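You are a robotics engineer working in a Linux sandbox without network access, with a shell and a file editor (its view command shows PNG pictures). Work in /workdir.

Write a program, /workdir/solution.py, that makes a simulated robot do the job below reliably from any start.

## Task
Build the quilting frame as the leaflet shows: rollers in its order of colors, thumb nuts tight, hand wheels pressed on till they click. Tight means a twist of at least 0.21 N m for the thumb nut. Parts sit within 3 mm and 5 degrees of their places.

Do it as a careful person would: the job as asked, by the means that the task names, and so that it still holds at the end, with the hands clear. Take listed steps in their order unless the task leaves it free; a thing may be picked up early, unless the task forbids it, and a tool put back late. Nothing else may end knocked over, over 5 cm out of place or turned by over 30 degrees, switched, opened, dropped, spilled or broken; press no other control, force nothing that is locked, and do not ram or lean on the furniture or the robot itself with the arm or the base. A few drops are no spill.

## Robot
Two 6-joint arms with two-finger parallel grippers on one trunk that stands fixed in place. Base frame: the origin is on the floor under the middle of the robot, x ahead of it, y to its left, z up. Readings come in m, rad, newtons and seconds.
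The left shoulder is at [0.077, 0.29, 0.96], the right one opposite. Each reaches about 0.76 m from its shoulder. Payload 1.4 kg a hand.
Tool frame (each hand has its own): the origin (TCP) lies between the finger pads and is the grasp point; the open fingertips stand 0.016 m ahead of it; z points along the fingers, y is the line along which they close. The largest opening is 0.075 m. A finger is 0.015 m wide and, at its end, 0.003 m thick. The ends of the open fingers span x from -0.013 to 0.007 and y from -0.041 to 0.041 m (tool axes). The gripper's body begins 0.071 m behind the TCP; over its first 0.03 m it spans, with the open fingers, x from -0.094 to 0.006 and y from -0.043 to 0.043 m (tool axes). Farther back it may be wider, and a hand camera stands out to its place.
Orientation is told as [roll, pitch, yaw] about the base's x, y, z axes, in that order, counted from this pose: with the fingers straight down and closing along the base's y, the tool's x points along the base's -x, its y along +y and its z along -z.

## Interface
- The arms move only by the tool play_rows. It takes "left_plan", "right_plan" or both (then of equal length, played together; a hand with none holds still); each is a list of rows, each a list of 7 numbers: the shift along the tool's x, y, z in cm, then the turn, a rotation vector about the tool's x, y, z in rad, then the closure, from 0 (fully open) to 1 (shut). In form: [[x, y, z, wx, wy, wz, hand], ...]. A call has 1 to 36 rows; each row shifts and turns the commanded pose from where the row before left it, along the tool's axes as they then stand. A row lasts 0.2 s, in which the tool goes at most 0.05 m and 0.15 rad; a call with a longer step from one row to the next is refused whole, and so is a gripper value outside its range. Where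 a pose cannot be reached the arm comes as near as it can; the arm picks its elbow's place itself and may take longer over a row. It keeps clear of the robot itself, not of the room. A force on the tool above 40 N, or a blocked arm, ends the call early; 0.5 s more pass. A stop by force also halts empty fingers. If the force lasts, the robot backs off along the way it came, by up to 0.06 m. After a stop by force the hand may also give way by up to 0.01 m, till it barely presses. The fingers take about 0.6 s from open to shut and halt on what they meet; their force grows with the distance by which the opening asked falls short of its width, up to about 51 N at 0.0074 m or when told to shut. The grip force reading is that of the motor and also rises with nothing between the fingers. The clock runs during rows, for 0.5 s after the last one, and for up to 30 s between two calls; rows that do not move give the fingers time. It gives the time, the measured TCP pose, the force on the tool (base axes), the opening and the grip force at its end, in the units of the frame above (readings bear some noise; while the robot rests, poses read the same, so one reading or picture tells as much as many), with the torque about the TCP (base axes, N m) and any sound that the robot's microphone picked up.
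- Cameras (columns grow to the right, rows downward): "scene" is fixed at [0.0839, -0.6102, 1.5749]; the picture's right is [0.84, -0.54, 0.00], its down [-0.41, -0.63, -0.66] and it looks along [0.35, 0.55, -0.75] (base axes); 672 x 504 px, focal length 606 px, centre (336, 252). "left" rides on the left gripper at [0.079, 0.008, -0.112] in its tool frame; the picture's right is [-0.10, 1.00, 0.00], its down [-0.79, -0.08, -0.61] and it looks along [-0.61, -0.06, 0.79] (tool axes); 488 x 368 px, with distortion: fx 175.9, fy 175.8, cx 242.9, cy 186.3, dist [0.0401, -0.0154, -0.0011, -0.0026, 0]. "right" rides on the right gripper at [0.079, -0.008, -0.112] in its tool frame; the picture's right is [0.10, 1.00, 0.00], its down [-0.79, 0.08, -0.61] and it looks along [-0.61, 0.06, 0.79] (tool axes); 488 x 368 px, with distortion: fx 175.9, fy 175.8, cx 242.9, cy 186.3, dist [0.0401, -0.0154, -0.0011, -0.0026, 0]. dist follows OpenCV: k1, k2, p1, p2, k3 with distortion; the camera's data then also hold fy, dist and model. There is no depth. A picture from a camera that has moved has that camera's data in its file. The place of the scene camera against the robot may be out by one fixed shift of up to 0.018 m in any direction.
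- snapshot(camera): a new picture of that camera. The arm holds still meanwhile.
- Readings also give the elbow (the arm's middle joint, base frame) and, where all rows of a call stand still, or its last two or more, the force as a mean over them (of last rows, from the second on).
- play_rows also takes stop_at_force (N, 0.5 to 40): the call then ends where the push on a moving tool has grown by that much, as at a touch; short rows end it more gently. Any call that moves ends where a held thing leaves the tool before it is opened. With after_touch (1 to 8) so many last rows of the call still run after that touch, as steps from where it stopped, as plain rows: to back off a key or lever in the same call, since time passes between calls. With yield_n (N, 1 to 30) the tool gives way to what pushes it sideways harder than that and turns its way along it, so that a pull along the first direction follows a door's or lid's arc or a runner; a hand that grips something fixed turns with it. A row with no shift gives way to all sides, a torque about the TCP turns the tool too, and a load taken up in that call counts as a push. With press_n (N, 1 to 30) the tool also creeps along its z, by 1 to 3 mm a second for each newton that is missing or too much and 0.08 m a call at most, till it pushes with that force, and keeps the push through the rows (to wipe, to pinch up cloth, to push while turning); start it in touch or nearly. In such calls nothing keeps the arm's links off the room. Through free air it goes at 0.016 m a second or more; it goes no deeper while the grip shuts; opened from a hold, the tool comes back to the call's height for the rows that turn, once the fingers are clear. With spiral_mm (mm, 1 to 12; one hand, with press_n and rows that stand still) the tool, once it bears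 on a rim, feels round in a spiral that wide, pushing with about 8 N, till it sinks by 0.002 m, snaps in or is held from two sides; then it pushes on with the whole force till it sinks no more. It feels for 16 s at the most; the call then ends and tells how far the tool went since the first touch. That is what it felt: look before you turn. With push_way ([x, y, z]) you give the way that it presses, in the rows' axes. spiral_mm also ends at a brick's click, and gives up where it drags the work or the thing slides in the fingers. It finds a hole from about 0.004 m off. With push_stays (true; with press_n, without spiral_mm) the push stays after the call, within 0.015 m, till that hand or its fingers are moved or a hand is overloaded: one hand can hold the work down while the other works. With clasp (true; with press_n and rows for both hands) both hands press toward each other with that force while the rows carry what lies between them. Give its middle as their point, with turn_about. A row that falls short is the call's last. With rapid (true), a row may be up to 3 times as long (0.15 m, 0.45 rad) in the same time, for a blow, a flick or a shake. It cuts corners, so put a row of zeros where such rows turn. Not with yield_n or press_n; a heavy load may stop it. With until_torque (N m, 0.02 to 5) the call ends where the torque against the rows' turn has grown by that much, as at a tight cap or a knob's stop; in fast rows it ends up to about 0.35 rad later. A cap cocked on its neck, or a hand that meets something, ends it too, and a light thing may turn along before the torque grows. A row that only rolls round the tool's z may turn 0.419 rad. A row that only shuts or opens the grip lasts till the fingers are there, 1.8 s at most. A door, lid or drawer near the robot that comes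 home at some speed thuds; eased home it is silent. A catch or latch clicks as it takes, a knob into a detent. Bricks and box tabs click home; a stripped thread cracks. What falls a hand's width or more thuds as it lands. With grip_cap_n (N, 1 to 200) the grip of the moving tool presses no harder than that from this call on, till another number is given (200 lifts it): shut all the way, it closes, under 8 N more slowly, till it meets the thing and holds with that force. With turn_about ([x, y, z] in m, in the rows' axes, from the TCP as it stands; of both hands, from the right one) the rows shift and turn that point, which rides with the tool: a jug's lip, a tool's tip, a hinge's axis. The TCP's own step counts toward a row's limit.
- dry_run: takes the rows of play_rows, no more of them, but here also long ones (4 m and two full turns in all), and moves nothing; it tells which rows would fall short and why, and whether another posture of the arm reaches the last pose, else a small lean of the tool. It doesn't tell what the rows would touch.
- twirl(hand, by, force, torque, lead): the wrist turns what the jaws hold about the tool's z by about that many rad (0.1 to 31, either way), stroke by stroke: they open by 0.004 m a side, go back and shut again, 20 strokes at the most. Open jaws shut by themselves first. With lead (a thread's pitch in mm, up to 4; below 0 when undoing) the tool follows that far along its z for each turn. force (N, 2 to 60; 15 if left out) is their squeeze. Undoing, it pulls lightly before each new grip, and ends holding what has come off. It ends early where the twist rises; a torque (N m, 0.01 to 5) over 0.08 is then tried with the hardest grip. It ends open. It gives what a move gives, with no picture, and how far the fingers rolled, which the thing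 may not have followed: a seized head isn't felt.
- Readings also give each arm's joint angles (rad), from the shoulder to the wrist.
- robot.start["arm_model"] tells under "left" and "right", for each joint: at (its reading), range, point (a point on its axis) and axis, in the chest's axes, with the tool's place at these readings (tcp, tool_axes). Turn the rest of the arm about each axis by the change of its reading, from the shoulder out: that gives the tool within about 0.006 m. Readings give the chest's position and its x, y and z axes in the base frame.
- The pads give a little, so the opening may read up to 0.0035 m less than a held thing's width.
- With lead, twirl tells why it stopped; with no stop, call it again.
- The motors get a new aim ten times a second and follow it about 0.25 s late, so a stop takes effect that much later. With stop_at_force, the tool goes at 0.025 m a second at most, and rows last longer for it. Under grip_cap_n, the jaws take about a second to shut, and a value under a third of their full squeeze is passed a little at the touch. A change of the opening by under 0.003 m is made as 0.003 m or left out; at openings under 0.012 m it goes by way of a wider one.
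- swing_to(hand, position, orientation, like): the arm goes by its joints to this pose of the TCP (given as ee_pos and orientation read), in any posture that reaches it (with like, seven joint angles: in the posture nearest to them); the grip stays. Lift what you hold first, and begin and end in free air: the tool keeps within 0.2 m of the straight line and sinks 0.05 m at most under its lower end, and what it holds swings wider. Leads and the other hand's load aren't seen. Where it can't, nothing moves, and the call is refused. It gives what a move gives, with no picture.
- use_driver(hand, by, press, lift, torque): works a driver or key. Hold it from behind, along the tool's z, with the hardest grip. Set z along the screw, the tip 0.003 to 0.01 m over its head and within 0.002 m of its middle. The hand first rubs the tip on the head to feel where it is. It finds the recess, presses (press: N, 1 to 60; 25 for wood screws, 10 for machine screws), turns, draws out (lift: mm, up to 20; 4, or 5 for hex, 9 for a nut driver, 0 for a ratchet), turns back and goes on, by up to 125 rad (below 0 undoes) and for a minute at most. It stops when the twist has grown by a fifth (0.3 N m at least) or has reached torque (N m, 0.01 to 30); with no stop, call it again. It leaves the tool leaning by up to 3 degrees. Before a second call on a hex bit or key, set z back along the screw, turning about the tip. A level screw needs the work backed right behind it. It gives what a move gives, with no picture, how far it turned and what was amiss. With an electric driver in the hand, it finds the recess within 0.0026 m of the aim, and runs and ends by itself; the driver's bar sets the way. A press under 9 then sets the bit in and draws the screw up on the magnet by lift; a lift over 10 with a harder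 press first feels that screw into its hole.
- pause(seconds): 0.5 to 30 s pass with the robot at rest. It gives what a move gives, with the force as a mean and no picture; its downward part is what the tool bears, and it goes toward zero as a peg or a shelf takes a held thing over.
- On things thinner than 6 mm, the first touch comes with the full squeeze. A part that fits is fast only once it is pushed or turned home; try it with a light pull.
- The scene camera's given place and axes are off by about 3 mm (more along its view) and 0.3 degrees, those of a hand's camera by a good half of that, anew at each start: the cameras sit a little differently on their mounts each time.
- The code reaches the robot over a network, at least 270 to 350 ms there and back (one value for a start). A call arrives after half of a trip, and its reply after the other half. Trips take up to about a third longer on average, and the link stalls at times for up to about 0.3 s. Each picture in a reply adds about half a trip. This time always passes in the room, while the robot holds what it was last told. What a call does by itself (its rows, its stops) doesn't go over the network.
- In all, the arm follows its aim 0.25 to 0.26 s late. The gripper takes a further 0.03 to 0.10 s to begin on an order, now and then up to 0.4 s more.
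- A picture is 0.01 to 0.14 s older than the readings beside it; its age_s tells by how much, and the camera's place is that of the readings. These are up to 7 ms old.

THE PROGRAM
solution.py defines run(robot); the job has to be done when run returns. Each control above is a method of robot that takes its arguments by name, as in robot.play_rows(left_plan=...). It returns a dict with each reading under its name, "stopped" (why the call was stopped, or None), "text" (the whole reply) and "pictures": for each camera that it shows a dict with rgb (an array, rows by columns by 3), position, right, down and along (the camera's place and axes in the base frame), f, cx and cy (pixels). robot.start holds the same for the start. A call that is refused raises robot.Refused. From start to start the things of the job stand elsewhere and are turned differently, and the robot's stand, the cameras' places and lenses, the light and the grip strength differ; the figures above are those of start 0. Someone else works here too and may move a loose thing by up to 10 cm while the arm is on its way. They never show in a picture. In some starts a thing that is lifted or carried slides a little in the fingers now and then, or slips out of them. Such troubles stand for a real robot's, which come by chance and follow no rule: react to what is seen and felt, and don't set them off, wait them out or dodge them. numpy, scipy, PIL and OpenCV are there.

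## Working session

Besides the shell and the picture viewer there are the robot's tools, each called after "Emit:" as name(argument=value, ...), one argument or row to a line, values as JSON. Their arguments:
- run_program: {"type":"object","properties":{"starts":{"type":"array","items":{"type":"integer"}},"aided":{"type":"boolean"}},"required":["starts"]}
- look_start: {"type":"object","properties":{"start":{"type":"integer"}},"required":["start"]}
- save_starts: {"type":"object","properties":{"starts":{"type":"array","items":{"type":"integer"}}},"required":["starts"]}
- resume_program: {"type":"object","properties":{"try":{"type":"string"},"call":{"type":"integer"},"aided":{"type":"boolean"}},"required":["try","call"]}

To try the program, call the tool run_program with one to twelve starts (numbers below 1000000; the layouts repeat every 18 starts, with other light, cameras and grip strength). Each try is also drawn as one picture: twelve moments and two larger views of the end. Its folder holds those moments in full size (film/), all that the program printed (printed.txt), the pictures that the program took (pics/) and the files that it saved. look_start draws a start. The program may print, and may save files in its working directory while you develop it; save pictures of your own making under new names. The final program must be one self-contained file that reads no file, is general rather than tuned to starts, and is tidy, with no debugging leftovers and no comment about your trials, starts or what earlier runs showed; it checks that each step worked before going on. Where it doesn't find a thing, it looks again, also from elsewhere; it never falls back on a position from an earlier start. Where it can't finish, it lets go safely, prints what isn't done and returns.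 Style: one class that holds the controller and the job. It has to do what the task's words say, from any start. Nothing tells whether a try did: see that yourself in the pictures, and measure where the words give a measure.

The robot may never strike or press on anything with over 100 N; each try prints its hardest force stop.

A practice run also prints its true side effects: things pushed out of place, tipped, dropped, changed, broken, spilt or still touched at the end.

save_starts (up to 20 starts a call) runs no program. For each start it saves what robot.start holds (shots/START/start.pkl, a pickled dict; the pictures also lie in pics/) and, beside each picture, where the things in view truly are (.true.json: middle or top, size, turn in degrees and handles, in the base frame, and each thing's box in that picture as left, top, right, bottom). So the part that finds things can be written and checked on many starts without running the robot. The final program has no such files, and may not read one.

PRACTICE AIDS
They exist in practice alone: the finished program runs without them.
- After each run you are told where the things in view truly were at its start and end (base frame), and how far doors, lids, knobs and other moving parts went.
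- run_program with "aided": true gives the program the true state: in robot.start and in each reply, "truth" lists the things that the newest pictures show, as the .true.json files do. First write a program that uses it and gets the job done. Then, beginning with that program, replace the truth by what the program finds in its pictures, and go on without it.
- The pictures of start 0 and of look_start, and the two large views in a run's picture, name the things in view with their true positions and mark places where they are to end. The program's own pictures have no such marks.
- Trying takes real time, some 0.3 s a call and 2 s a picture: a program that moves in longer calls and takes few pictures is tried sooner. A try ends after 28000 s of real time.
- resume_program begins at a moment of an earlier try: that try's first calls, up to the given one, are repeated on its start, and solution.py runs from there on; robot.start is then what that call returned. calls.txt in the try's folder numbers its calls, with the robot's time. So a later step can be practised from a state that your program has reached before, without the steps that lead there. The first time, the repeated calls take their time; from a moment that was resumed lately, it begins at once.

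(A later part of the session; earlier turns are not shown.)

View /workdir/v/a.png

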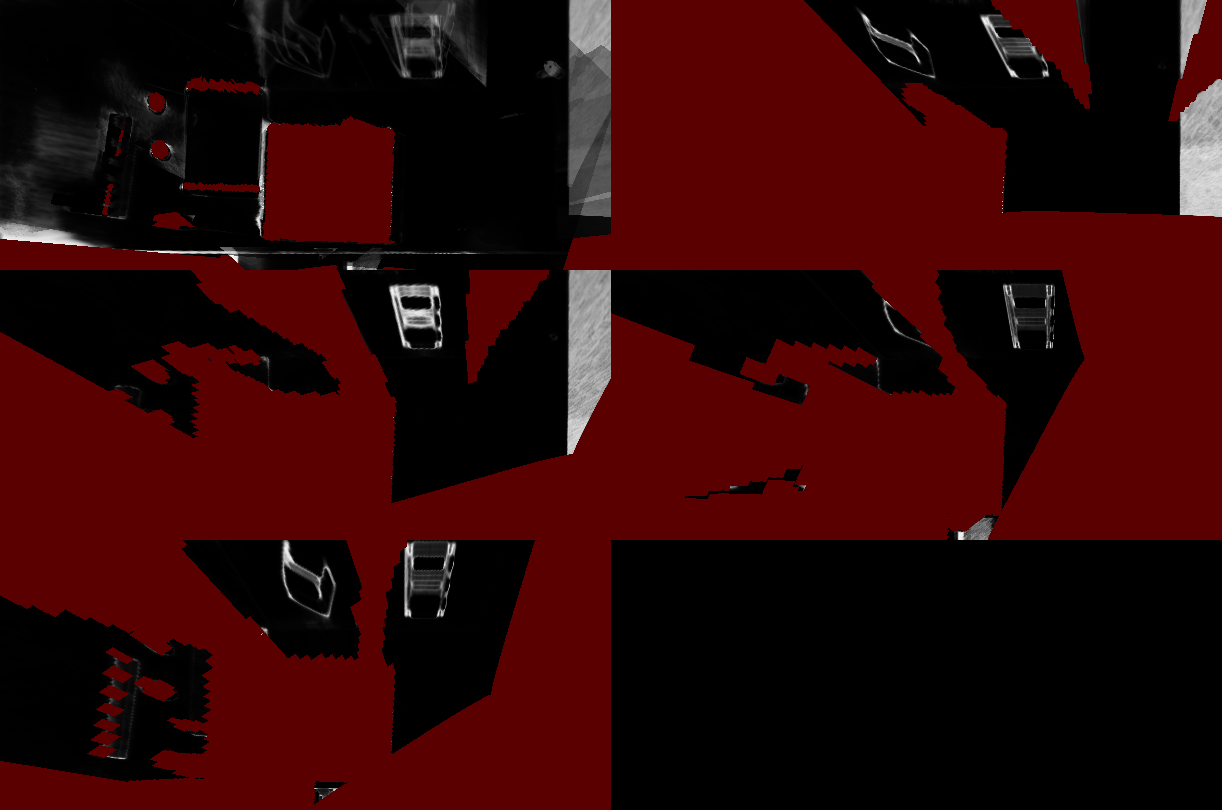

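```bash
cd /workdir && wc -l src/*.py && cat src/b_shapes.py
```

```text
   144 src/a_geo.py
   176 src/b_shapes.py
   233 src/c_vision.py
   205 src/d_reach.py
   239 src/e_belief.py
   211 src/f_motion.py
   174 src/g_finding.py
   297 src/h_handling.py
   169 src/i_job.py
   471 src/j_fit.py
     4 src/z_run.py
  2323 total
# ---------------------------------------------------------------- shapes

# The tone of each paint against the table's, and how widely it scatters.
PAINTS = {
    "table": ((0, 0, 0), (0.12, 0.03, 0.035)),
    "pine": ((0.01, 0.32, 0.58), (0.13, 0.04, 0.06)),
    "beech": ((-0.1, 0.475, 0.69), (0.17, 0.05, 0.09)),
    "walnut": ((-0.24, 0.44, 0.48), (0.11, 0.06, 0.09)),
    "tape": ((-0.04, 0.33, 1.5), (0.12, 0.06, 0.3)),
    "zinc": ((-0.05, 0.15, 0.25), (0.08, 0.05, 0.07)),
    "black": ((-0.37, 0.11, 0.13), (0.1, 0.05, 0.07)),
    "red": ((-0.27, 1.2, 0.68), (0.12, 0.22, 0.15)),
    "orange": ((-0.28, 1.15, 2.0), (0.16, 0.22, 0.45)),
    "white": ((0.14, 0.15, 0.24), (0.09, 0.03, 0.045)),
    "blue": ((-0.26, -0.53, -0.6), (0.14, 0.14, 0.14)),
    "hole": ((-0.7, 0.55, 0.6), (0.15, 0.15, 0.25)),
    "steel": None, "unknown": None, "robot": None,
}
PAINT = {name: i for i, name in enumerate(PAINTS)}
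INKS = {"orange": (-0.35, 0.77, 0.7), "white": (-0.09, 0.03, 0.09), "blue": (-0.42, -0.09, -0.27)}
COLORS = tuple(INKS)
ROUND = ("washer", "nut", "wheel")

BOARD_TOP, STUD_TOP = 0.018, 0.105
STUD_X, STUD_Y = 0.093, 0.1
CHEEK_HEIGHT, RAIL_HEIGHT, WASHER_HEIGHT, NUT_HEIGHT, WHEEL_HEIGHT = 0.055, 0.014, 0.002, 0.017, 0.018
HUB = 0.006
NOTCHES, NOTCH_DEPTH = (-0.058, 0, 0.058), 0.0125
JOURNAL, LONG_END, SHORT_END = 0.006, -0.125, 0.1122
SLOTS, CRADLE_AXIS, PLATE_TOP, RIB_TOP = (-0.052, 0, 0.052), 0.02, 0.005, 0.015
LEAFLET_WIDTH, LEAFLET_LENGTH, LEAFLET_LEAN = 0.42, 0.304, 30 * DEG
STRIPES, STRIPE_MIDDLE = np.array([0.031, 0.0487, 0.0665]), -0.1


def hull(corners, paint):
    """A convex solid, without outline."""
    corners = np.array(corners, float)
    shell = ConvexHull(corners)
    planes = shell.equations[np.unique(shell.equations.round(5), axis=0, return_index=True)[1]]
    centre = (corners.min(0) + corners.max(0)) / 2
    return Bag(corners=corners, faces=corners[shell.simplices], planes=planes, paint=PAINT[paint], centre=centre,
               radius=norm(corners - centre).max(), lines=np.zeros((0, 7)), lathe=None)


def line(a, b):
    """Samples of a straight edge: place, direction and length of each."""
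    length = norm(b - a)
    count = int(np.ceil(length / 0.002))
    t = (np.arange(count)[:, None] + 0.5) / count
    return np.c_[a + t * (b - a), np.tile(np.r_[(b - a) / length, length / count], (count, 1))]


def box(x, y, z, paint, T=np.eye(4)):
    corners = apply(T, list(itertools.product(x, y, z)))
    solid = hull(corners, paint)
    pairs = [(i, i | bit) for i in range(8) for bit in (1, 2, 4) if not i & bit and (z[1] - z[0] > MM or i & 1)]
    solid.lines = np.vstack([line(corners[i], corners[j]) for i, j in pairs])
    return solid


def lathe(profile, paint, T=np.eye(4), rims=(0, -1)):
    """A round solid about the z axis of T, from its (height, radius) pairs."""
    def ring(z, r, count):
        a = np.arange(count) * 2 * np.pi / count
        place, way = np.c_[r * np.cos(a), r * np.sin(a), z + 0 * a], np.c_[-np.sin(a), np.cos(a), 0 * a]
        return np.c_[apply(T, place), way @ T[:3, :3].T, np.full(count, 2 * np.pi * r / count)]

    solid = hull(np.vstack([ring(z, r * 1.004, 24)[:, :3] for z, r in profile]), paint)
    solid.lines = np.vstack([solid.lines] + [ring(*profile[i], 48) for i in rims])
    solid.lathe = T, np.vstack([line(np.r_[a, 0], np.r_[b, 0]) for a, b in zip(profile, profile[1:])])
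    return solid


def rod(low, high, radius, paint, T=np.eye(4)):
    return lathe([(low, radius), (high, radius)], paint, T)


def spot(radius, x, z, paint="hole"):
    """The mouth of a bore, as a painted disc."""
    solid = lathe([(z - 0.1 * MM, radius), (z + 0.03 * MM, radius)], paint, shift(x, 0, 0), rims=(1,))
    solid.lathe = None
    return solid


def both(half, middle=0):
    return middle - half, middle + half


def skin(solids, step):
    """Points all over the surface of the solids, about a step apart."""
    points = []
    for a, b, c in np.concatenate([solid.faces for solid in solids]):
        n = int(np.ceil(2 * norm(np.array([b - a, c - a, c - b])).max() / step))
        u, v = np.triu_indices(n + 1)
        points.append(a + u[:, None] / n * (b - a) + (n - v[:, None]) / n * (c - a))
    points = np.vstack(points)
    corners = np.vstack([solid.corners for solid in solids if len(solid.corners) < 20] + [np.zeros((0, 3))])
    return np.vstack([corners, points[np.unique(np.rint(points / step), axis=0, return_index=True)[1]]])


def make_shapes():
    """The solids of each kind of thing. Long things lie along x; a roller's origin is on its axis."""
    stud = [(BOARD_TOP, 0.0029), (STUD_TOP - 0.0025, 0.0029), (STUD_TOP - 0.0006, 0.0022), (STUD_TOP + 0.0004, 0.0006)]
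    teeth = np.r_[-0.108, np.ravel([both(0.0066, x) for x in NOTCHES]), 0.108].reshape(-1, 2)
    sill = CHEEK_HEIGHT - NOTCH_DEPTH
    axle = turn(Y, 90 * DEG)
    shapes = {
        "base": [box(both(0.1124), both(0.1248), (0.005, BOARD_TOP), "pine"),
                 box((-0.1067, -0.0907), both(0.08), (BOARD_TOP, BOARD_TOP + 0.2 * MM), "tape")]
        + [lathe(stud, "steel", shift(x, y, 0), rims=()) for x in both(STUD_X) for y in both(STUD_Y)],
        "cheek": [box(both(0.108), both(0.01), (0, sill), "beech")]
        + [box(x, both(0.01), (sill, CHEEK_HEIGHT), "beech") for x in teeth]
        + [spot(0.0038, x, CHEEK_HEIGHT) for x in both(STUD_X)],
        "rail": [box(both(0.108), both(0.01), (0, RAIL_HEIGHT), "walnut")]
        + [spot(0.0038, x, RAIL_HEIGHT) for x in both(STUD_X)],
        "washer": [rod(0, WASHER_HEIGHT, 0.011, "zinc"), spot(0.0035, 0, WASHER_HEIGHT, "unknown")],
        "nut": [rod(0, HUB, 0.008, "black"), rod(HUB, NUT_HEIGHT, 0.0133, "black"),
                spot(0.0031, 0, NUT_HEIGHT), spot(0.0031, 0, 0)],
        "wheel": [rod(0, HUB, 0.011, "red"), lathe([(HUB, 0.0158), (0.0155, 0.0158), (WHEEL_HEIGHT, 0.0146)], "red"),
                  spot(0.0063, 0, 0, "unknown")],
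        "cradle": [box(both(0.115), both(0.075), (0, PLATE_TOP), "pine")]
        + [box(both(0.005, x), both(0.075), (PLATE_TOP, 0.014), "pine") for x in both(0.1)]
        + [box(both(0.005, x), both(0.003, y), (0.014, 0.023), "pine")
           for x in both(0.1) for middle in SLOTS for y in both(0.01, middle)],
        "strip": [box(both(0.105), both(0.022), (0, PLATE_TOP), "pine"),
                  box(both(0.1), both(0.0025), (PLATE_TOP, RIB_TOP), "pine")],
        "leaflet": [box((0, 0.001), both(LEAFLET_WIDTH / 2), (0.003, LEAFLET_LENGTH), "white", turn(Y, LEAFLET_LEAN))],
    }
    for color in COLORS:
        shapes[color] = [rod(LONG_END, SHORT_END, JOURNAL, "pine", axle), rod(-0.0888, 0.0888, 0.0115, "pine", axle),
                         rod(-0.0797, 0.0797, 0.0125, color, axle)]
    return shapes


def make_finger(side):
    """One finger with its slide, its pad in the plane y = 0."""
    tip = [(x, y, 0.016) for x in (-0.006, 0.007) for y in (0, 0.003)]
    knuckle = [(-0.026, 0, -0.017), (-0.02, 0.004, -0.017), (0.007, 0, -0.017), (0.007, 0.007, -0.017)]
    root = [(-0.094, 0, -0.06), (0.008, 0, -0.06), (0.009, 0.026, -0.058), (-0.094, 0.024, -0.06)]
    slide = list(itertools.product((-0.094, 0.005), (-0.02, 0.024), (-0.075, -0.06)))
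    return [hull(np.array(part) * (1, side, 1), "robot") for part in (tip + knuckle, knuckle + root, slide)]


def resting(solids, roll):
    """The pose of a thing that lies on the table, rolled by this many degrees."""
    T = turn(X, roll * DEG)
    return shift(0, 0, -min(apply(T, solid.corners)[:, 2].min() for solid in solids)) @ T


ROLLS = {"cheek": (0, 90), "rail": (0, 90), "nut": (0, 48.5, 90, 180), "wheel": (0, 53, 90, 180)}
SHAPES = make_shapes()
SKINS = {kind: skin(solids, 0.006) for kind, solids in SHAPES.items() if kind != "leaflet"}
SIZES = {kind: max(norm(solid.corners[:, :2]).max() for solid in solids) for kind, solids in SHAPES.items()}
MARKS = {kind: solids[:1] for kind, solids in SHAPES.items()}
MARKS.update({color: SHAPES[color][2:] for color in COLORS}, base=SHAPES["base"][:2],
             nut=SHAPES["nut"][1:2], wheel=SHAPES["wheel"][1:2],
             leaflet=[box((0.004, 0.03), both(LEAFLET_WIDTH / 2), (0.006, 0.01), "white")])
ROUGH = {kind: spread((4, 4, 4), 2 if size > 0.05 else 10) for kind, size in SIZES.items()}
ROUGH["leaflet"] = spread(22, 1.5)
LIES = {kind: [resting(solids, roll) for roll in ROLLS.get(kind, (0,))] for kind, solids in SHAPES.items()}
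LIES.update(base=[np.eye(4)], leaflet=[np.eye(4)])
RESTS = {kind: [shift(0, 0, CRADLE_AXIS)] * (kind in COLORS) + [shift(0, 0, RIB_TOP)] * (kind == "washer") + poses
         for kind, poses in LIES.items()}
FINGERS = {side: make_finger(side) for side in (-1, 1)}
PALM = [box((-0.094, 0.006), both(0.043), (-0.088, -0.071), "robot"),
        rod(-0.2, -0.088, 0.03, "robot", shift(-0.044, 0, 0))]
LENS = [box(both(0.013), both(0.013, 0), (-0.026, 0), "robot", shift(0.079, 0, -0.112) @ turn(Y, -38 * DEG)),
        box((-0.02, 0.085), both(0.008), (-0.13, -0.117), "robot")]
TRUNK = [box((-0.2, 0.12), both(0.17), (0, 0.92), "robot")]
LIMBS = {1: [box(both(0.04), both(0.04), (-0.04, UPPER_ARM + 0.04), "robot")],
         2: [box((-0.04, 0.06), both(0.045), (-0.04, 0.09), "robot"),
             box((0.03, 0.28), both(0.035), (0.025, 0.095), "robot")],
         3: [box((-0.033, 0.09), both(0.032), (-0.106, -0.04), "robot"),
             box(both(0.033), both(0.035), (-0.04, 0.033), "robot")]}
```

```bash
cd /workdir && cat src/c_vision.py
```

```text
# ---------------------------------------------------------------- pictures

def tone(rgb):
    """Log brightness and two log color ratios; differences of it do not depend on exposure or cast."""
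    r, g, b = np.moveaxis(np.log(np.asarray(rgb, np.float32) + 6), -1, 0)
    return np.stack([(r + g + b) * 0.133, (r - g) * 1.2, (r + g) / 2 - b], -1)


TONES, SCATTER = np.array([paint or np.full((2, 3), np.nan) for paint in PAINTS.values()], np.float32).swapaxes(0, 1)


def make_view(picture):
    axes = Rotation.from_matrix(np.c_[picture["right"], picture["down"], picture["along"]]).as_matrix()
    rgb = np.asarray(picture["rgb"], np.float32)
    return Bag(T=frame(axes, picture["position"]), rgb=rgb, tone=tone(cv2.GaussianBlur(rgb, (0, 0), 0.7)),
               focal=np.array([picture["f"], picture.get("fy", picture["f"])]), size=np.array(rgb.shape[1::-1]),
               middle=np.array([picture["cx"], picture["cy"]]) - 0.5, dist=picture.get("dist", np.zeros(5)))


def distort(view, m):
    x, y = m[..., 0], m[..., 1]
    k1, k2, p1, p2, k3 = view.dist
    r = x * x + y * y
    gain = 1 + r * (k1 + r * (k2 + r * k3))
    return np.stack([x * gain + 2 * p1 * x * y + p2 * (r + 2 * x * x),
                     y * gain + 2 * p2 * x * y + p1 * (r + 2 * y * y)], -1)


def project(view, P):
    """The pixels of points; far outside the picture for points that the lens does not take in."""
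    Q = apply(inv(view.T), P)
    m = Q[..., :2] / np.maximum(Q[..., 2:], 1e-6)
    outside = norm(m)[..., None] > 1.85
    return np.where(outside, -1e3, distort(view, np.where(outside, 0, m)) * view.focal + view.middle)


def rays(view, pixels):
    seen = (pixels - view.middle) / view.focal
    m = seen
    for _ in range(4):
        m = m + seen - distort(view, m)
    return unit(np.concatenate([m, np.ones_like(m[..., :1])], -1)) @ view.T[:3, :3].T


def in_picture(view, pixels, border=4):
    return np.all((pixels > border) & (pixels < view.size - 1 - border), -1)


def cast(eye, ways, bodies):
    """For each ray the depth, body, paint and normal of the first solid it meets; bodies are (pose, solids)."""
    depth, normal = np.full(len(ways), 9.0), np.zeros((len(ways), 3))
    body, paint = np.full(len(ways), -1), np.full(len(ways), PAINT["unknown"])
    for i, (T, solids) in enumerate(bodies):
        origin, local = (eye - T[:3, 3]) @ T[:3, :3], ways @ T[:3, :3]
        for solid in solids:
            centre = solid.centre - origin
            along = local @ centre
            near = np.flatnonzero((centre @ centre - along ** 2 < solid.radius ** 2) & (along - solid.radius < depth))
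            if not len(near):
                continue
            slope = local[near] @ solid.planes[:, :3].T + 1e-12
            cross = -(solid.planes[:, :3] @ origin + solid.planes[:, 3]) / slope
            entries = np.where(slope < 0, cross, -9)
            face, entry = entries.argmax(1), entries.max(1)
            hit = (entry < np.where(slope > 0, cross, 9).min(1)) & (entry > 0) & (entry < depth[near])
            near = near[hit]
            depth[near], body[near], paint[near] = entry[hit], i, solid.paint
            normal[near] = solid.planes[face[hit], :3] @ T[:3, :3].T
    return depth, body, paint, normal


def outline(solid, eye):
    """Samples of a solid's edges and of its silhouette as seen from the eye."""
    if solid.lathe is None:
        return solid.lines
    T, profile = solid.lathe
    z, r, _, dz, dr, _, length = np.tile(profile, (2, 1)).T
    e = apply(inv(T), eye)
    cosine = (r - dr / dz * (z - e[2])) / max(np.hypot(e[0], e[1]), 1e-9)
    a = np.arctan2(e[1], e[0]) + np.repeat([1, -1], len(profile)) * np.arccos(np.clip(cosine, -1, 1))
    place = np.c_[r * np.cos(a), r * np.sin(a), z]
    way = unit(np.cross(np.c_[np.cos(a), np.sin(a), -dr / dz], place - e))
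    return np.vstack([solid.lines, np.c_[apply(T, place), way @ T[:3, :3].T, length][np.abs(cosine) < 1]])


def sample_outline(view, T, solids, most):
    """A body's outline, thinned out evenly in the picture: point, normal in the picture and weight."""
    lines = np.vstack([outline(solid, apply(inv(T), view.T[:3, 3])) for solid in solids])
    P = apply(T, lines[:, :3])
    pixels = project(view, P)
    way = (project(view, P + 1e-4 * lines[:, 3:6] @ T[:3, :3].T) - pixels) / 1e-4
    length = np.minimum(norm(way) * lines[:, 6], 6) * in_picture(view, pixels)
    pitch = max(2, length.sum() / most)
    keep = np.diff(np.floor(np.r_[0, length.cumsum()] / pitch)) > 0
    return np.c_[lines[:, :3], P, unit(way)[:, ::-1] * (1, -1), np.full(len(P), min(pitch / 3, 1.5))][keep]


def visible_edges(view, bodies, count, most=500):
    """The edge samples that the picture should show of the first bodies, with the change of tone across each."""
    samples = [sample_outline(view, T, solids, most) for T, solids in bodies[:count]]
    owner = np.repeat(np.arange(count), [len(rows) for rows in samples])
    local, P, across, weight = np.split(np.vstack(samples), [3, 6, 8], axis=1)
    probes = project(view, P) + np.array([-2.2, -0.5, 0.5, 2.2])[:, None, None] * across
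    depth, body, paint, normal = (a.reshape(4, len(P), *a.shape[1:])
                                  for a in cast(view.T[:3, 3], rays(view, probes).reshape(-1, 3), bodies))

    def alike(a, b):
        smooth = (np.sum(normal[a] * normal[b], 1) > 0.5) | np.isin(paint[a], (PAINT["steel"], PAINT["unknown"]))
        return (paint[a] == paint[b]) & smooth

    far = norm(P - view.T[:3, 3])
    play = MM + 3 * far / view.focal[0]
    own = ((body[1:3] == owner) & (np.abs(depth[1:3] - far) < play)).any(0) & (depth[1:3].min(0) > far - play)
    change = TONES[paint[2]] - TONES[paint[1]]
    change[:, 0] += 0.22 * (normal[2, :, 2].clip(0) - normal[1, :, 2].clip(0))
    weight = weight[:, 0] * np.where(alike(0, 1) & alike(2, 3), 1, 0.3) * np.where(paint[1] == paint[2], 0.4, 1)
    edges = Bag(owner=owner, local=local, across=across, change=np.nan_to_num(change), weight=weight)
    return subset(edges, own & ~alike(1, 2) & ~(paint == PAINT["robot"]).any(0))


def subset(edges, keep):
    return Bag(**{key: value[keep] for key, value in vars(edges).items()})


def profiles(image, edges, offsets):
    """The picture along each edge's normal."""
    grid = (edges.pixels[:, None] + offsets[:, None] * edges.across[:, None]).astype(np.float32)
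    side = (edges.across[:, None, ::-1] * (0.7, -0.7)).astype(np.float32)
    return sum(cv2.remap(image, grid + k * side, None, cv2.INTER_CUBIC, borderMode=cv2.BORDER_REPLICATE)
               for k in (-1, 1)) / 2


def likeness(view, edges, offsets):
    """From 0 to 1: how well the picture shows each edge's change of tone at these evenly spaced offsets."""
    n = int(round(1 / (offsets[1] - offsets[0])))
    wide = profiles(view.tone, edges, offsets[0] - 1 + np.arange(len(offsets) + 2 * n) / n)
    step = wide[:, 2 * n:] - wide[:, :-2 * n]
    size, expected = norm(step), norm(edges.change)[:, None]
    along = np.einsum("ijk,ik->ij", step, unit(edges.change)).clip(0)
    strength = np.where(expected > 0.08, along ** 3 / (size ** 2 + 1e-9), 0.7 * size)
    return strength ** 2 / (strength ** 2 + (0.3 * expected).clip(0.07, 0.25) ** 2)


def locate(view, edges, reach):
    """The offset in pixels of the nearest fitting edge from each sample, and how much to trust it."""
    offsets = np.arange(-reach - 0.5, reach + 0.51, 0.25)
    wide = profiles(view.rgb, edges, offsets[0] - 0.75 + np.arange(len(offsets) + 6) / 4)
    slope, like = norm(wide[:, 6:] - wide[:, :-6]), likeness(view, edges, offsets)
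    peak = (slope[:, 1:-1] >= slope[:, :-2]) & (slope[:, 1:-1] > slope[:, 2:])
    merit = peak * (like * np.sqrt(slope) * np.exp(-(offsets / reach) ** 2))[:, 1:-1]
    i, j = np.arange(len(slope)), merit.argmax(1) + 1
    a, b, c = slope[i, j - 1], slope[i, j], slope[i, j + 1]
    offset = offsets[j] + 0.25 * np.clip(0.5 * (a - c) / np.minimum(a - 2 * b + c, -1e-6), -1, 1)
    return offset, (merit.max(1) > 0) * like[i, j] * b * b / (b * b + 100)


def place_edges(view, edges, poses):
    """Sets the samples' pixels for these poses of their bodies, and how a twist of its body moves each."""
    P = apply(poses[edges.owner], edges.local[:, None])[:, 0]
    edges.pixels = project(view, P)
    moved = project(view, P + 1e-5 * np.eye(3)[:, None]) - edges.pixels
    push = np.sum(moved * edges.across, -1).T.clip(-0.2, 0.2) / 1e-5
    edges.lever = np.c_[push, np.cross(P, push)]


def search(view, edges, effect, rng, rounds=7, count=500):
    """The mix of modes, in standard deviations, that best lays the edges on the picture (cross-entropy search)."""
    reach = min(60, np.ceil(3 * np.sqrt(np.mean(np.sum(effect ** 2, 1))) + 2))
    offsets = np.arange(-reach, reach + 0.1, 0.5)
    like = likeness(view, edges, offsets).astype(np.float32)
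    like[:, [0, -1]] = 0
    modes = effect.shape[1]
    mean, best, width = np.zeros(modes), np.zeros(modes), np.eye(modes)
    starts = np.arange(len(effect)) * len(offsets)
    for _ in range(rounds):
        blur = max(0.6, 0.6 * np.sqrt(np.average(np.sum((effect @ width) ** 2, 1), weights=edges.weight)))
        soft = cv2.GaussianBlur(like, (2 * int(3 * blur) + 1, 1), blur).ravel()
        tries = np.vstack([best, mean + rng.standard_normal((count, modes)) @ width.T])
        cells = (2 * (tries @ effect.T + reach) + 0.5).clip(0, len(offsets) - 1).astype(int)
        merit = soft[starts + cells] @ edges.weight
        top = tries[np.argsort(0.003 * merit.max() * np.sum(tries ** 2, 1) - merit)[:count // 14]]
        best, mean = top[0], top.mean(0)
        width = np.linalg.cholesky(1.2 * np.atleast_2d(np.cov(top.T)) + 0.03 * width @ width.T)
    return mean


def plane_pixels(view, T, xs, ys):
    """The pixels of a grid in the xy plane of T."""
    grid = np.stack([*np.meshgrid(xs, ys, indexing="ij"), np.zeros((len(xs), len(ys)))], -1)
    return project(view, apply(T, grid)).astype(np.float32)


def paint_shares(view):
    """For each paint, how much each pixel looks like it; the bluest wide patch before the robot is the table."""
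    pixels = plane_pixels(view, shift(0, 0, TABLE), np.arange(0.1, 0.9, 0.008), np.arange(-0.8, 0.8, 0.008))
    columns, rows = pixels[in_picture(view, pixels)].astype(int).T
    tones = view.tone[rows, columns][view.cover[rows, columns] <= TABLE + MM]
    warmth, levels = tones[:, 1] + tones[:, 2], np.arange(-0.45, 0.25, 0.01)
    counts = (np.abs(warmth - levels[:, None]) < 0.03).sum(1)
    if counts.max() < 20:
        return np.zeros((len(PAINTS),) + view.cover.shape, np.uint8)
    level = levels[np.argmax(counts > 0.3 * counts.max())] + 0.03
    relative = view.tone - np.median(tones[np.abs(warmth - level) < 0.06], 0)
    fits = np.nan_to_num([(1 + np.sum(((relative - mean) / sigma) ** 2, -1) / 6) ** -4
                          for mean, sigma in zip(TONES, SCATTER)])
    fits[[PAINT["zinc"], PAINT["white"]]] = fits[PAINT["zinc"]] + fits[PAINT["white"]]
    return np.uint8(255 * fits / (fits.sum(0) - fits[PAINT["zinc"]] + 0.02))


def plan_view(views, paint, planes, xs, ys):
    """A map of how much the paint shows in all of the planes at once, and how well each cell is seen."""
    total, weights = np.zeros((2, len(xs), len(ys)), np.float32)
    for view in views:
        share, weight = 1, 1 / norm(view.T[:3, 3] - apply(planes[0], (xs.mean(), ys.mean(), 0))) * view.focal[0] / 500
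        for T in planes:
            pixels = plane_pixels(view, T, xs, ys)
            cover = cv2.remap(view.cover, pixels, None, cv2.INTER_NEAREST, borderValue=9)
            weight = weight * (cover <= T[2, 3] + MM / 4 + T[2, 0] * xs[:, None] + T[2, 1] * ys)
            share = np.minimum(share, cv2.remap(view.shares[paint], pixels, None, cv2.INTER_LINEAR) / np.float32(255))
        total, weights = total + weight * share, weights + weight
    return (total / (weights + 1e-6)).astype(np.float32), weights


def stencil(corners, cell):
    """A kernel that gives the mean inside the corners' outline less the mean of a band around it."""
    half = int(np.abs(corners[:, :2]).max() / cell) + 6
    inside = np.zeros((2 * half + 1,) * 2, np.uint8)
    polygon = cv2.convexHull(np.rint((corners[:, 1::-1] / cell + half) * 16).astype(np.int32))
    cv2.fillConvexPoly(inside, polygon, 1, shift=4)
    band = cv2.dilate(inside, cv2.getStructuringElement(cv2.MORPH_ELLIPSE, (9, 9))) - inside
    return (inside / inside.sum() - 0.7 * band / band.sum()).astype(np.float32)
```

```bash
cd /workdir && cat src/g_finding.py
```

```text
    # ------------------------------------------------------------ finding things

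    def prepare(self, view):
        """Notes for each pixel the height of the nearest known body, and which paint it shows."""
        with self.as_in(view):
            view.T = self.pose(view.camera)
            known = [(self.pose(t), SHAPES[t.kind]) for t in self.present()]
            bodies = known + self.screens(view.camera)
        grid = np.stack(np.meshgrid(*(np.arange(1.5, n, 4) for n in view.size)), -1)
        ways = rays(view, grid.reshape(-1, 2))
        depth, body, _, _ = cast(view.T[:3, 3], ways, bodies)
        height = np.where(body >= len(known), 9, np.where(body < 0, 0, view.T[2, 3] + depth * ways[:, 2]))
        height = height.reshape(grid.shape[:2]).astype(np.float32)
        view.cover = cv2.dilate(cv2.resize(height, view.size.tolist(), interpolation=cv2.INTER_NEAREST), np.ones((3, 3)))
        if view.shares is None:
            view.shares = paint_shares(view)

    def find_table(self, views):
        """The table's frame lies on its top, square to the edge that faces the robot, and over the robot's middle."""
        xs, ys = np.arange(-0.1, 1, 0.004), np.arange(-1, 1, 0.004)
        for view in views:
            self.prepare(view)
        share, seen = plan_view(views, PAINT["table"], [shift(0, 0, TABLE)], xs, ys)
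        slope = np.stack(np.gradient(cv2.GaussianBlur(share, (0, 0), 1)), -1)
        rows, columns = np.nonzero(cv2.erode(np.uint8(seen > 0), np.ones((7, 7))) & (norm(slope) > 0.05))
        edges, nears = [], np.arange(0.15, 0.55, 0.002)
        for angle in np.arange(-75, 75, 0.25) * DEG:
            way = turn(Z, angle)[:2, X]
            votes = np.histogram(way @ (xs[rows], ys[columns]), nears, weights=slope[rows, columns] @ way)[0]
            votes = np.convolve(votes, (1, 2, 3, 3, 3, 2, 1), "same")
            edges.append((votes.max(), angle, nears[votes.argmax()] + MM))
        votes, angle, near = max(edges)
        self.say("TABLE", round(votes), angle / DEG, near)  # DEV
        if votes < 30:
            raise Trouble("the table is not in view")
        beyond = box((near + 0.32, 1), (-0.4, 0.3), (0, 0.3), "unknown")
        self.table = Bag(T=turn(Z, angle) @ shift(0, 0, TABLE), near=near,
                         backdrop=[box((near, near + 0.5), both(1), (-0.03, 0), "table")],
                         fence=[box((-0.4, near), (0.44, 1), (-0.5, 0.32), "robot"), beyond])

    def view_of(self, point, yaw=None, distance=0.3):
        """A picture of a place from above, by the free hand that gets there best; without a yaw, from any side."""
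        yaw = self.rng.uniform(-1, 1) if yaw is None else yaw
        offers = []
        for arm in self.arms.values():
            swing = np.arctan2(*(point - arm.foot[:3, 3])[1::-1])
            options = list(itertools.product(np.arange(-60, 61, 15) * DEG, np.arange(0, 50, 10) * DEG))
            poses = np.array([pointing(point, swing + a, tilt) @ shift(0.28 * distance - 0.079, 0, 0.112 - 0.96 * distance)
                              for a, tilt in options])
            angles = posture(arm.root.T, poses)
            free = room(arm.root.T, angles, STROKE, self.obstacles(), self.load(arm), extra=0.02)
            merit = np.minimum(np.minimum(comfort(arm, angles - arm.joints.T), free), 1) - 0.2 * (arm.held is not None)
            offers += [(m - 0.3 * tilt - 0.2 * abs(a - yaw) - 0.3 * norm(point - arm.foot[:3, 3]), arm, T)
                       for m, (a, tilt), T in zip(merit, options, poses) if m > 0.5]
        for _, arm, T in sorted(offers, key=lambda offer: -offer[0])[:12:3]:
            self.park(self.other(arm))
            with suppress(NoWay):
                self.travel(arm, T, None if arm.held else STROKE)
                return self.snap(arm)
        return self.snap()

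    def sweep(self, yaws):
        """Pictures all along the table."""
        views = [self.view_of(apply(self.table.T, (self.table.near + 0.19, y, 0)), yaw)
                 for y, yaw in zip(np.linspace(-0.38, 0.42, len(yaws)), yaws)]
        return views + [self.snap()]

    def propose(self, kind, rest, views, count, area):
        """The likeliest poses of a thing that rests this way, by where its paints show in the plan view."""
        cell = 0.002 if SIZES[kind] < 0.05 else 0.003
        xs, ys = np.arange(self.table.near - 0.04, self.table.near + 0.5, cell), np.arange(-0.56, 0.66, cell)
        marks = []
        for solid in MARKS[kind]:
            corners = apply(rest, solid.corners)
            low, high = corners[:, 2].min(), corners[:, 2].max()
            planes = [self.table.T @ shift(0, 0, low + part * (high - low)) for part in (0.3, 0.8)]
            share, seen = plan_view(views, solid.paint, planes, xs, ys)
            marks.append((corners, np.where(seen > 0, share, 0.15).astype(np.float32)))
        round_ = SIZES[kind] < 0.05 and abs(rest[2, 2]) > 0.9
        span = (-9, 10) if kind == "leaflet" else (0, 1 if round_ else 360 if len(marks) > 1 or abs(rest[2, 2]) < 0.9 else 180)
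        yaws = np.arange(*span, 3 if SIZES[kind] > 0.05 else 20) * DEG
        best, best_yaw = np.full((2, len(xs), len(ys)), -1.0)
        for yaw in yaws:
            merit = np.mean([cv2.filter2D(share, -1, stencil(apply(turn(Z, yaw), corners), cell))
                             for corners, share in marks], 0)
            best_yaw[merit > best], best = yaw, np.maximum(best, merit)
        grid, poses = np.stack(np.meshgrid(xs, ys, indexing="ij"), -1), []
        if area:
            within = inv(area[0]) @ self.table.T
            best[np.any(np.abs(grid @ within[:2, :2].T + within[:2, 3]) > area[1], -1)] = -1
        while len(poses) < count and best.max() > (0.35 * poses[0][0] if poses else 0.05):
            at = np.unravel_index(best.argmax(), best.shape)
            poses.append((best[at], self.table.T @ shift(*grid[at], 0) @ turn(Z, best_yaw[at]) @ rest))
            along, across = np.moveaxis((grid - grid[at]) @ turn(Z, best_yaw[at])[:2, :2], -1, 0)
            best[(np.abs(along) < 0.012 + 0.7 * SIZES[kind]) & (np.abs(across) < 0.02)] = -1
        return poses

    def richest(self, views, things):
        """The pictures, those first that show most of the things."""
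        def shown(view):
            with self.as_in(view):
                return self.edges_in(view, things).weight.sum()
        return sorted(views, key=shown, reverse=True)

    def try_place(self, thing, T, views, free=RESTING):
        """Fits the thing near a pose in the pictures that show it best; gives the match, and changes nothing."""
        before = self.remember()
        self.attach(thing, None, ROUGH[thing.kind] * free, T)
        trial = Bag(good=0, shown=0, ends=0)
        for view in self.richest(views, [thing])[:3]:
            with self.as_in(view):
                self.forget_slack(view)
                self.fit(view, [thing], 0.35)
            trial.good += thing.match * thing.shown
            trial.shown += thing.shown
            trial.ends += thing.ends
        trial.T, trial.match = thing.T, trial.good / (trial.shown + 8)
        self.restore(*before)
        return trial

    def could_rest(self, kind, T, without=()):
        """Whether something bears a thing at this pose, and it sticks in nothing."""
        without = self.frame_parts() if kind == "base" else without
        points, bodies = apply(T, SKINS[kind]), self.obstacles(without)[:-2] + [(self.table.T, self.table.backdrop)]
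        core = 0.6 * points + 0.4 * points.mean(0)
        borne = not self.stages or clearance(points, bodies).min() < 0.0055
        return borne and np.mean(clearance(core, bodies) < -0.0025) < 0.1

    def find(self, things, views, rests, hints=(), free=RESTING, spare=1):
        """Looks for lost things of one kind in the pictures; a roller lies the way round that its ends fit better."""
        kind = things[0].kind
        for view in views:
            self.prepare(view)
        offers, taken = [], [self.pose(thing) for thing in self.all_of(kind) if not thing.lost]
        proposals = [pair for rest, area in rests for pair in self.propose(kind, rest, views, len(things) + spare, area)]
        for merit, T in sorted(proposals, key=lambda pair: -pair[0])[:16] + [(0.2, T) for T in hints]:
            twins = [T, T @ turn(Z, np.pi)] if kind in COLORS else [T]
            trials = sorted((self.try_place(things[0], twin, views, free) for twin in twins), key=lambda trial: -trial.ends)
            trials[0].merit = trials[0].match + 0.5 * merit
            offers.append(trials[0])
        offers.sort(key=lambda offer: -offer.merit)
        self.offers = offers  # DEV
        for offer in offers:
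            lost = [thing for thing in things if thing.lost]
            apart = all(norm(apply(inv(T), offer.T[:3, 3]) / (SIZES[kind], 0.015, 1)) > 1 for T in taken)
            likely = offer.match > 0.38 and offer.merit > 0.58
            if lost and apart and likely and (kind not in PARTS or self.could_rest(kind, offer.T)):
                self.attach(lost[0], None, 0.4 * ROUGH[kind] * free, offer.T)
                lost[0].lost, lost[0].origin = False, offer.T
                taken.append(offer.T)

    def find_cradle(self, cradle, views):
        """The cradle lies under the rollers."""
        rollers = [thing for thing in self.things if thing.kind in COLORS and not thing.lost]
        trials = [self.try_place(cradle, roller.T @ shift(0, y, -CRADLE_AXIS), views)
                  for roller in rollers[:1] for y in SLOTS]
        best = max(trials, key=lambda trial: trial.match, default=None)
        if best and best.match > 0.35:
            self.attach(cradle, None, spread(1.5, 1) * RESTING, best.T)
            cradle.lost = False

    def calibrate(self, views):
        """Learns the errors of arms and cameras afresh from the things found so far."""
        poses, cov = self.untaught
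        self.restore(poses, np.pad(cov, (0, len(self.cov) - len(cov))))
        for k in (X, Y):
            together = [node.at.start + k for node in [self.scene] + [arm.root for arm in self.arms.values()]]
            self.cov[np.ix_(together, together)] += 0.008 ** 2
        found = [thing for thing in self.things if not thing.lost]
        for thing in found:
            self.loosen(thing, spread(1.5, 0.5) * RESTING)
        for view in self.richest(views, found):
            self.study(view, least=0.55)
```

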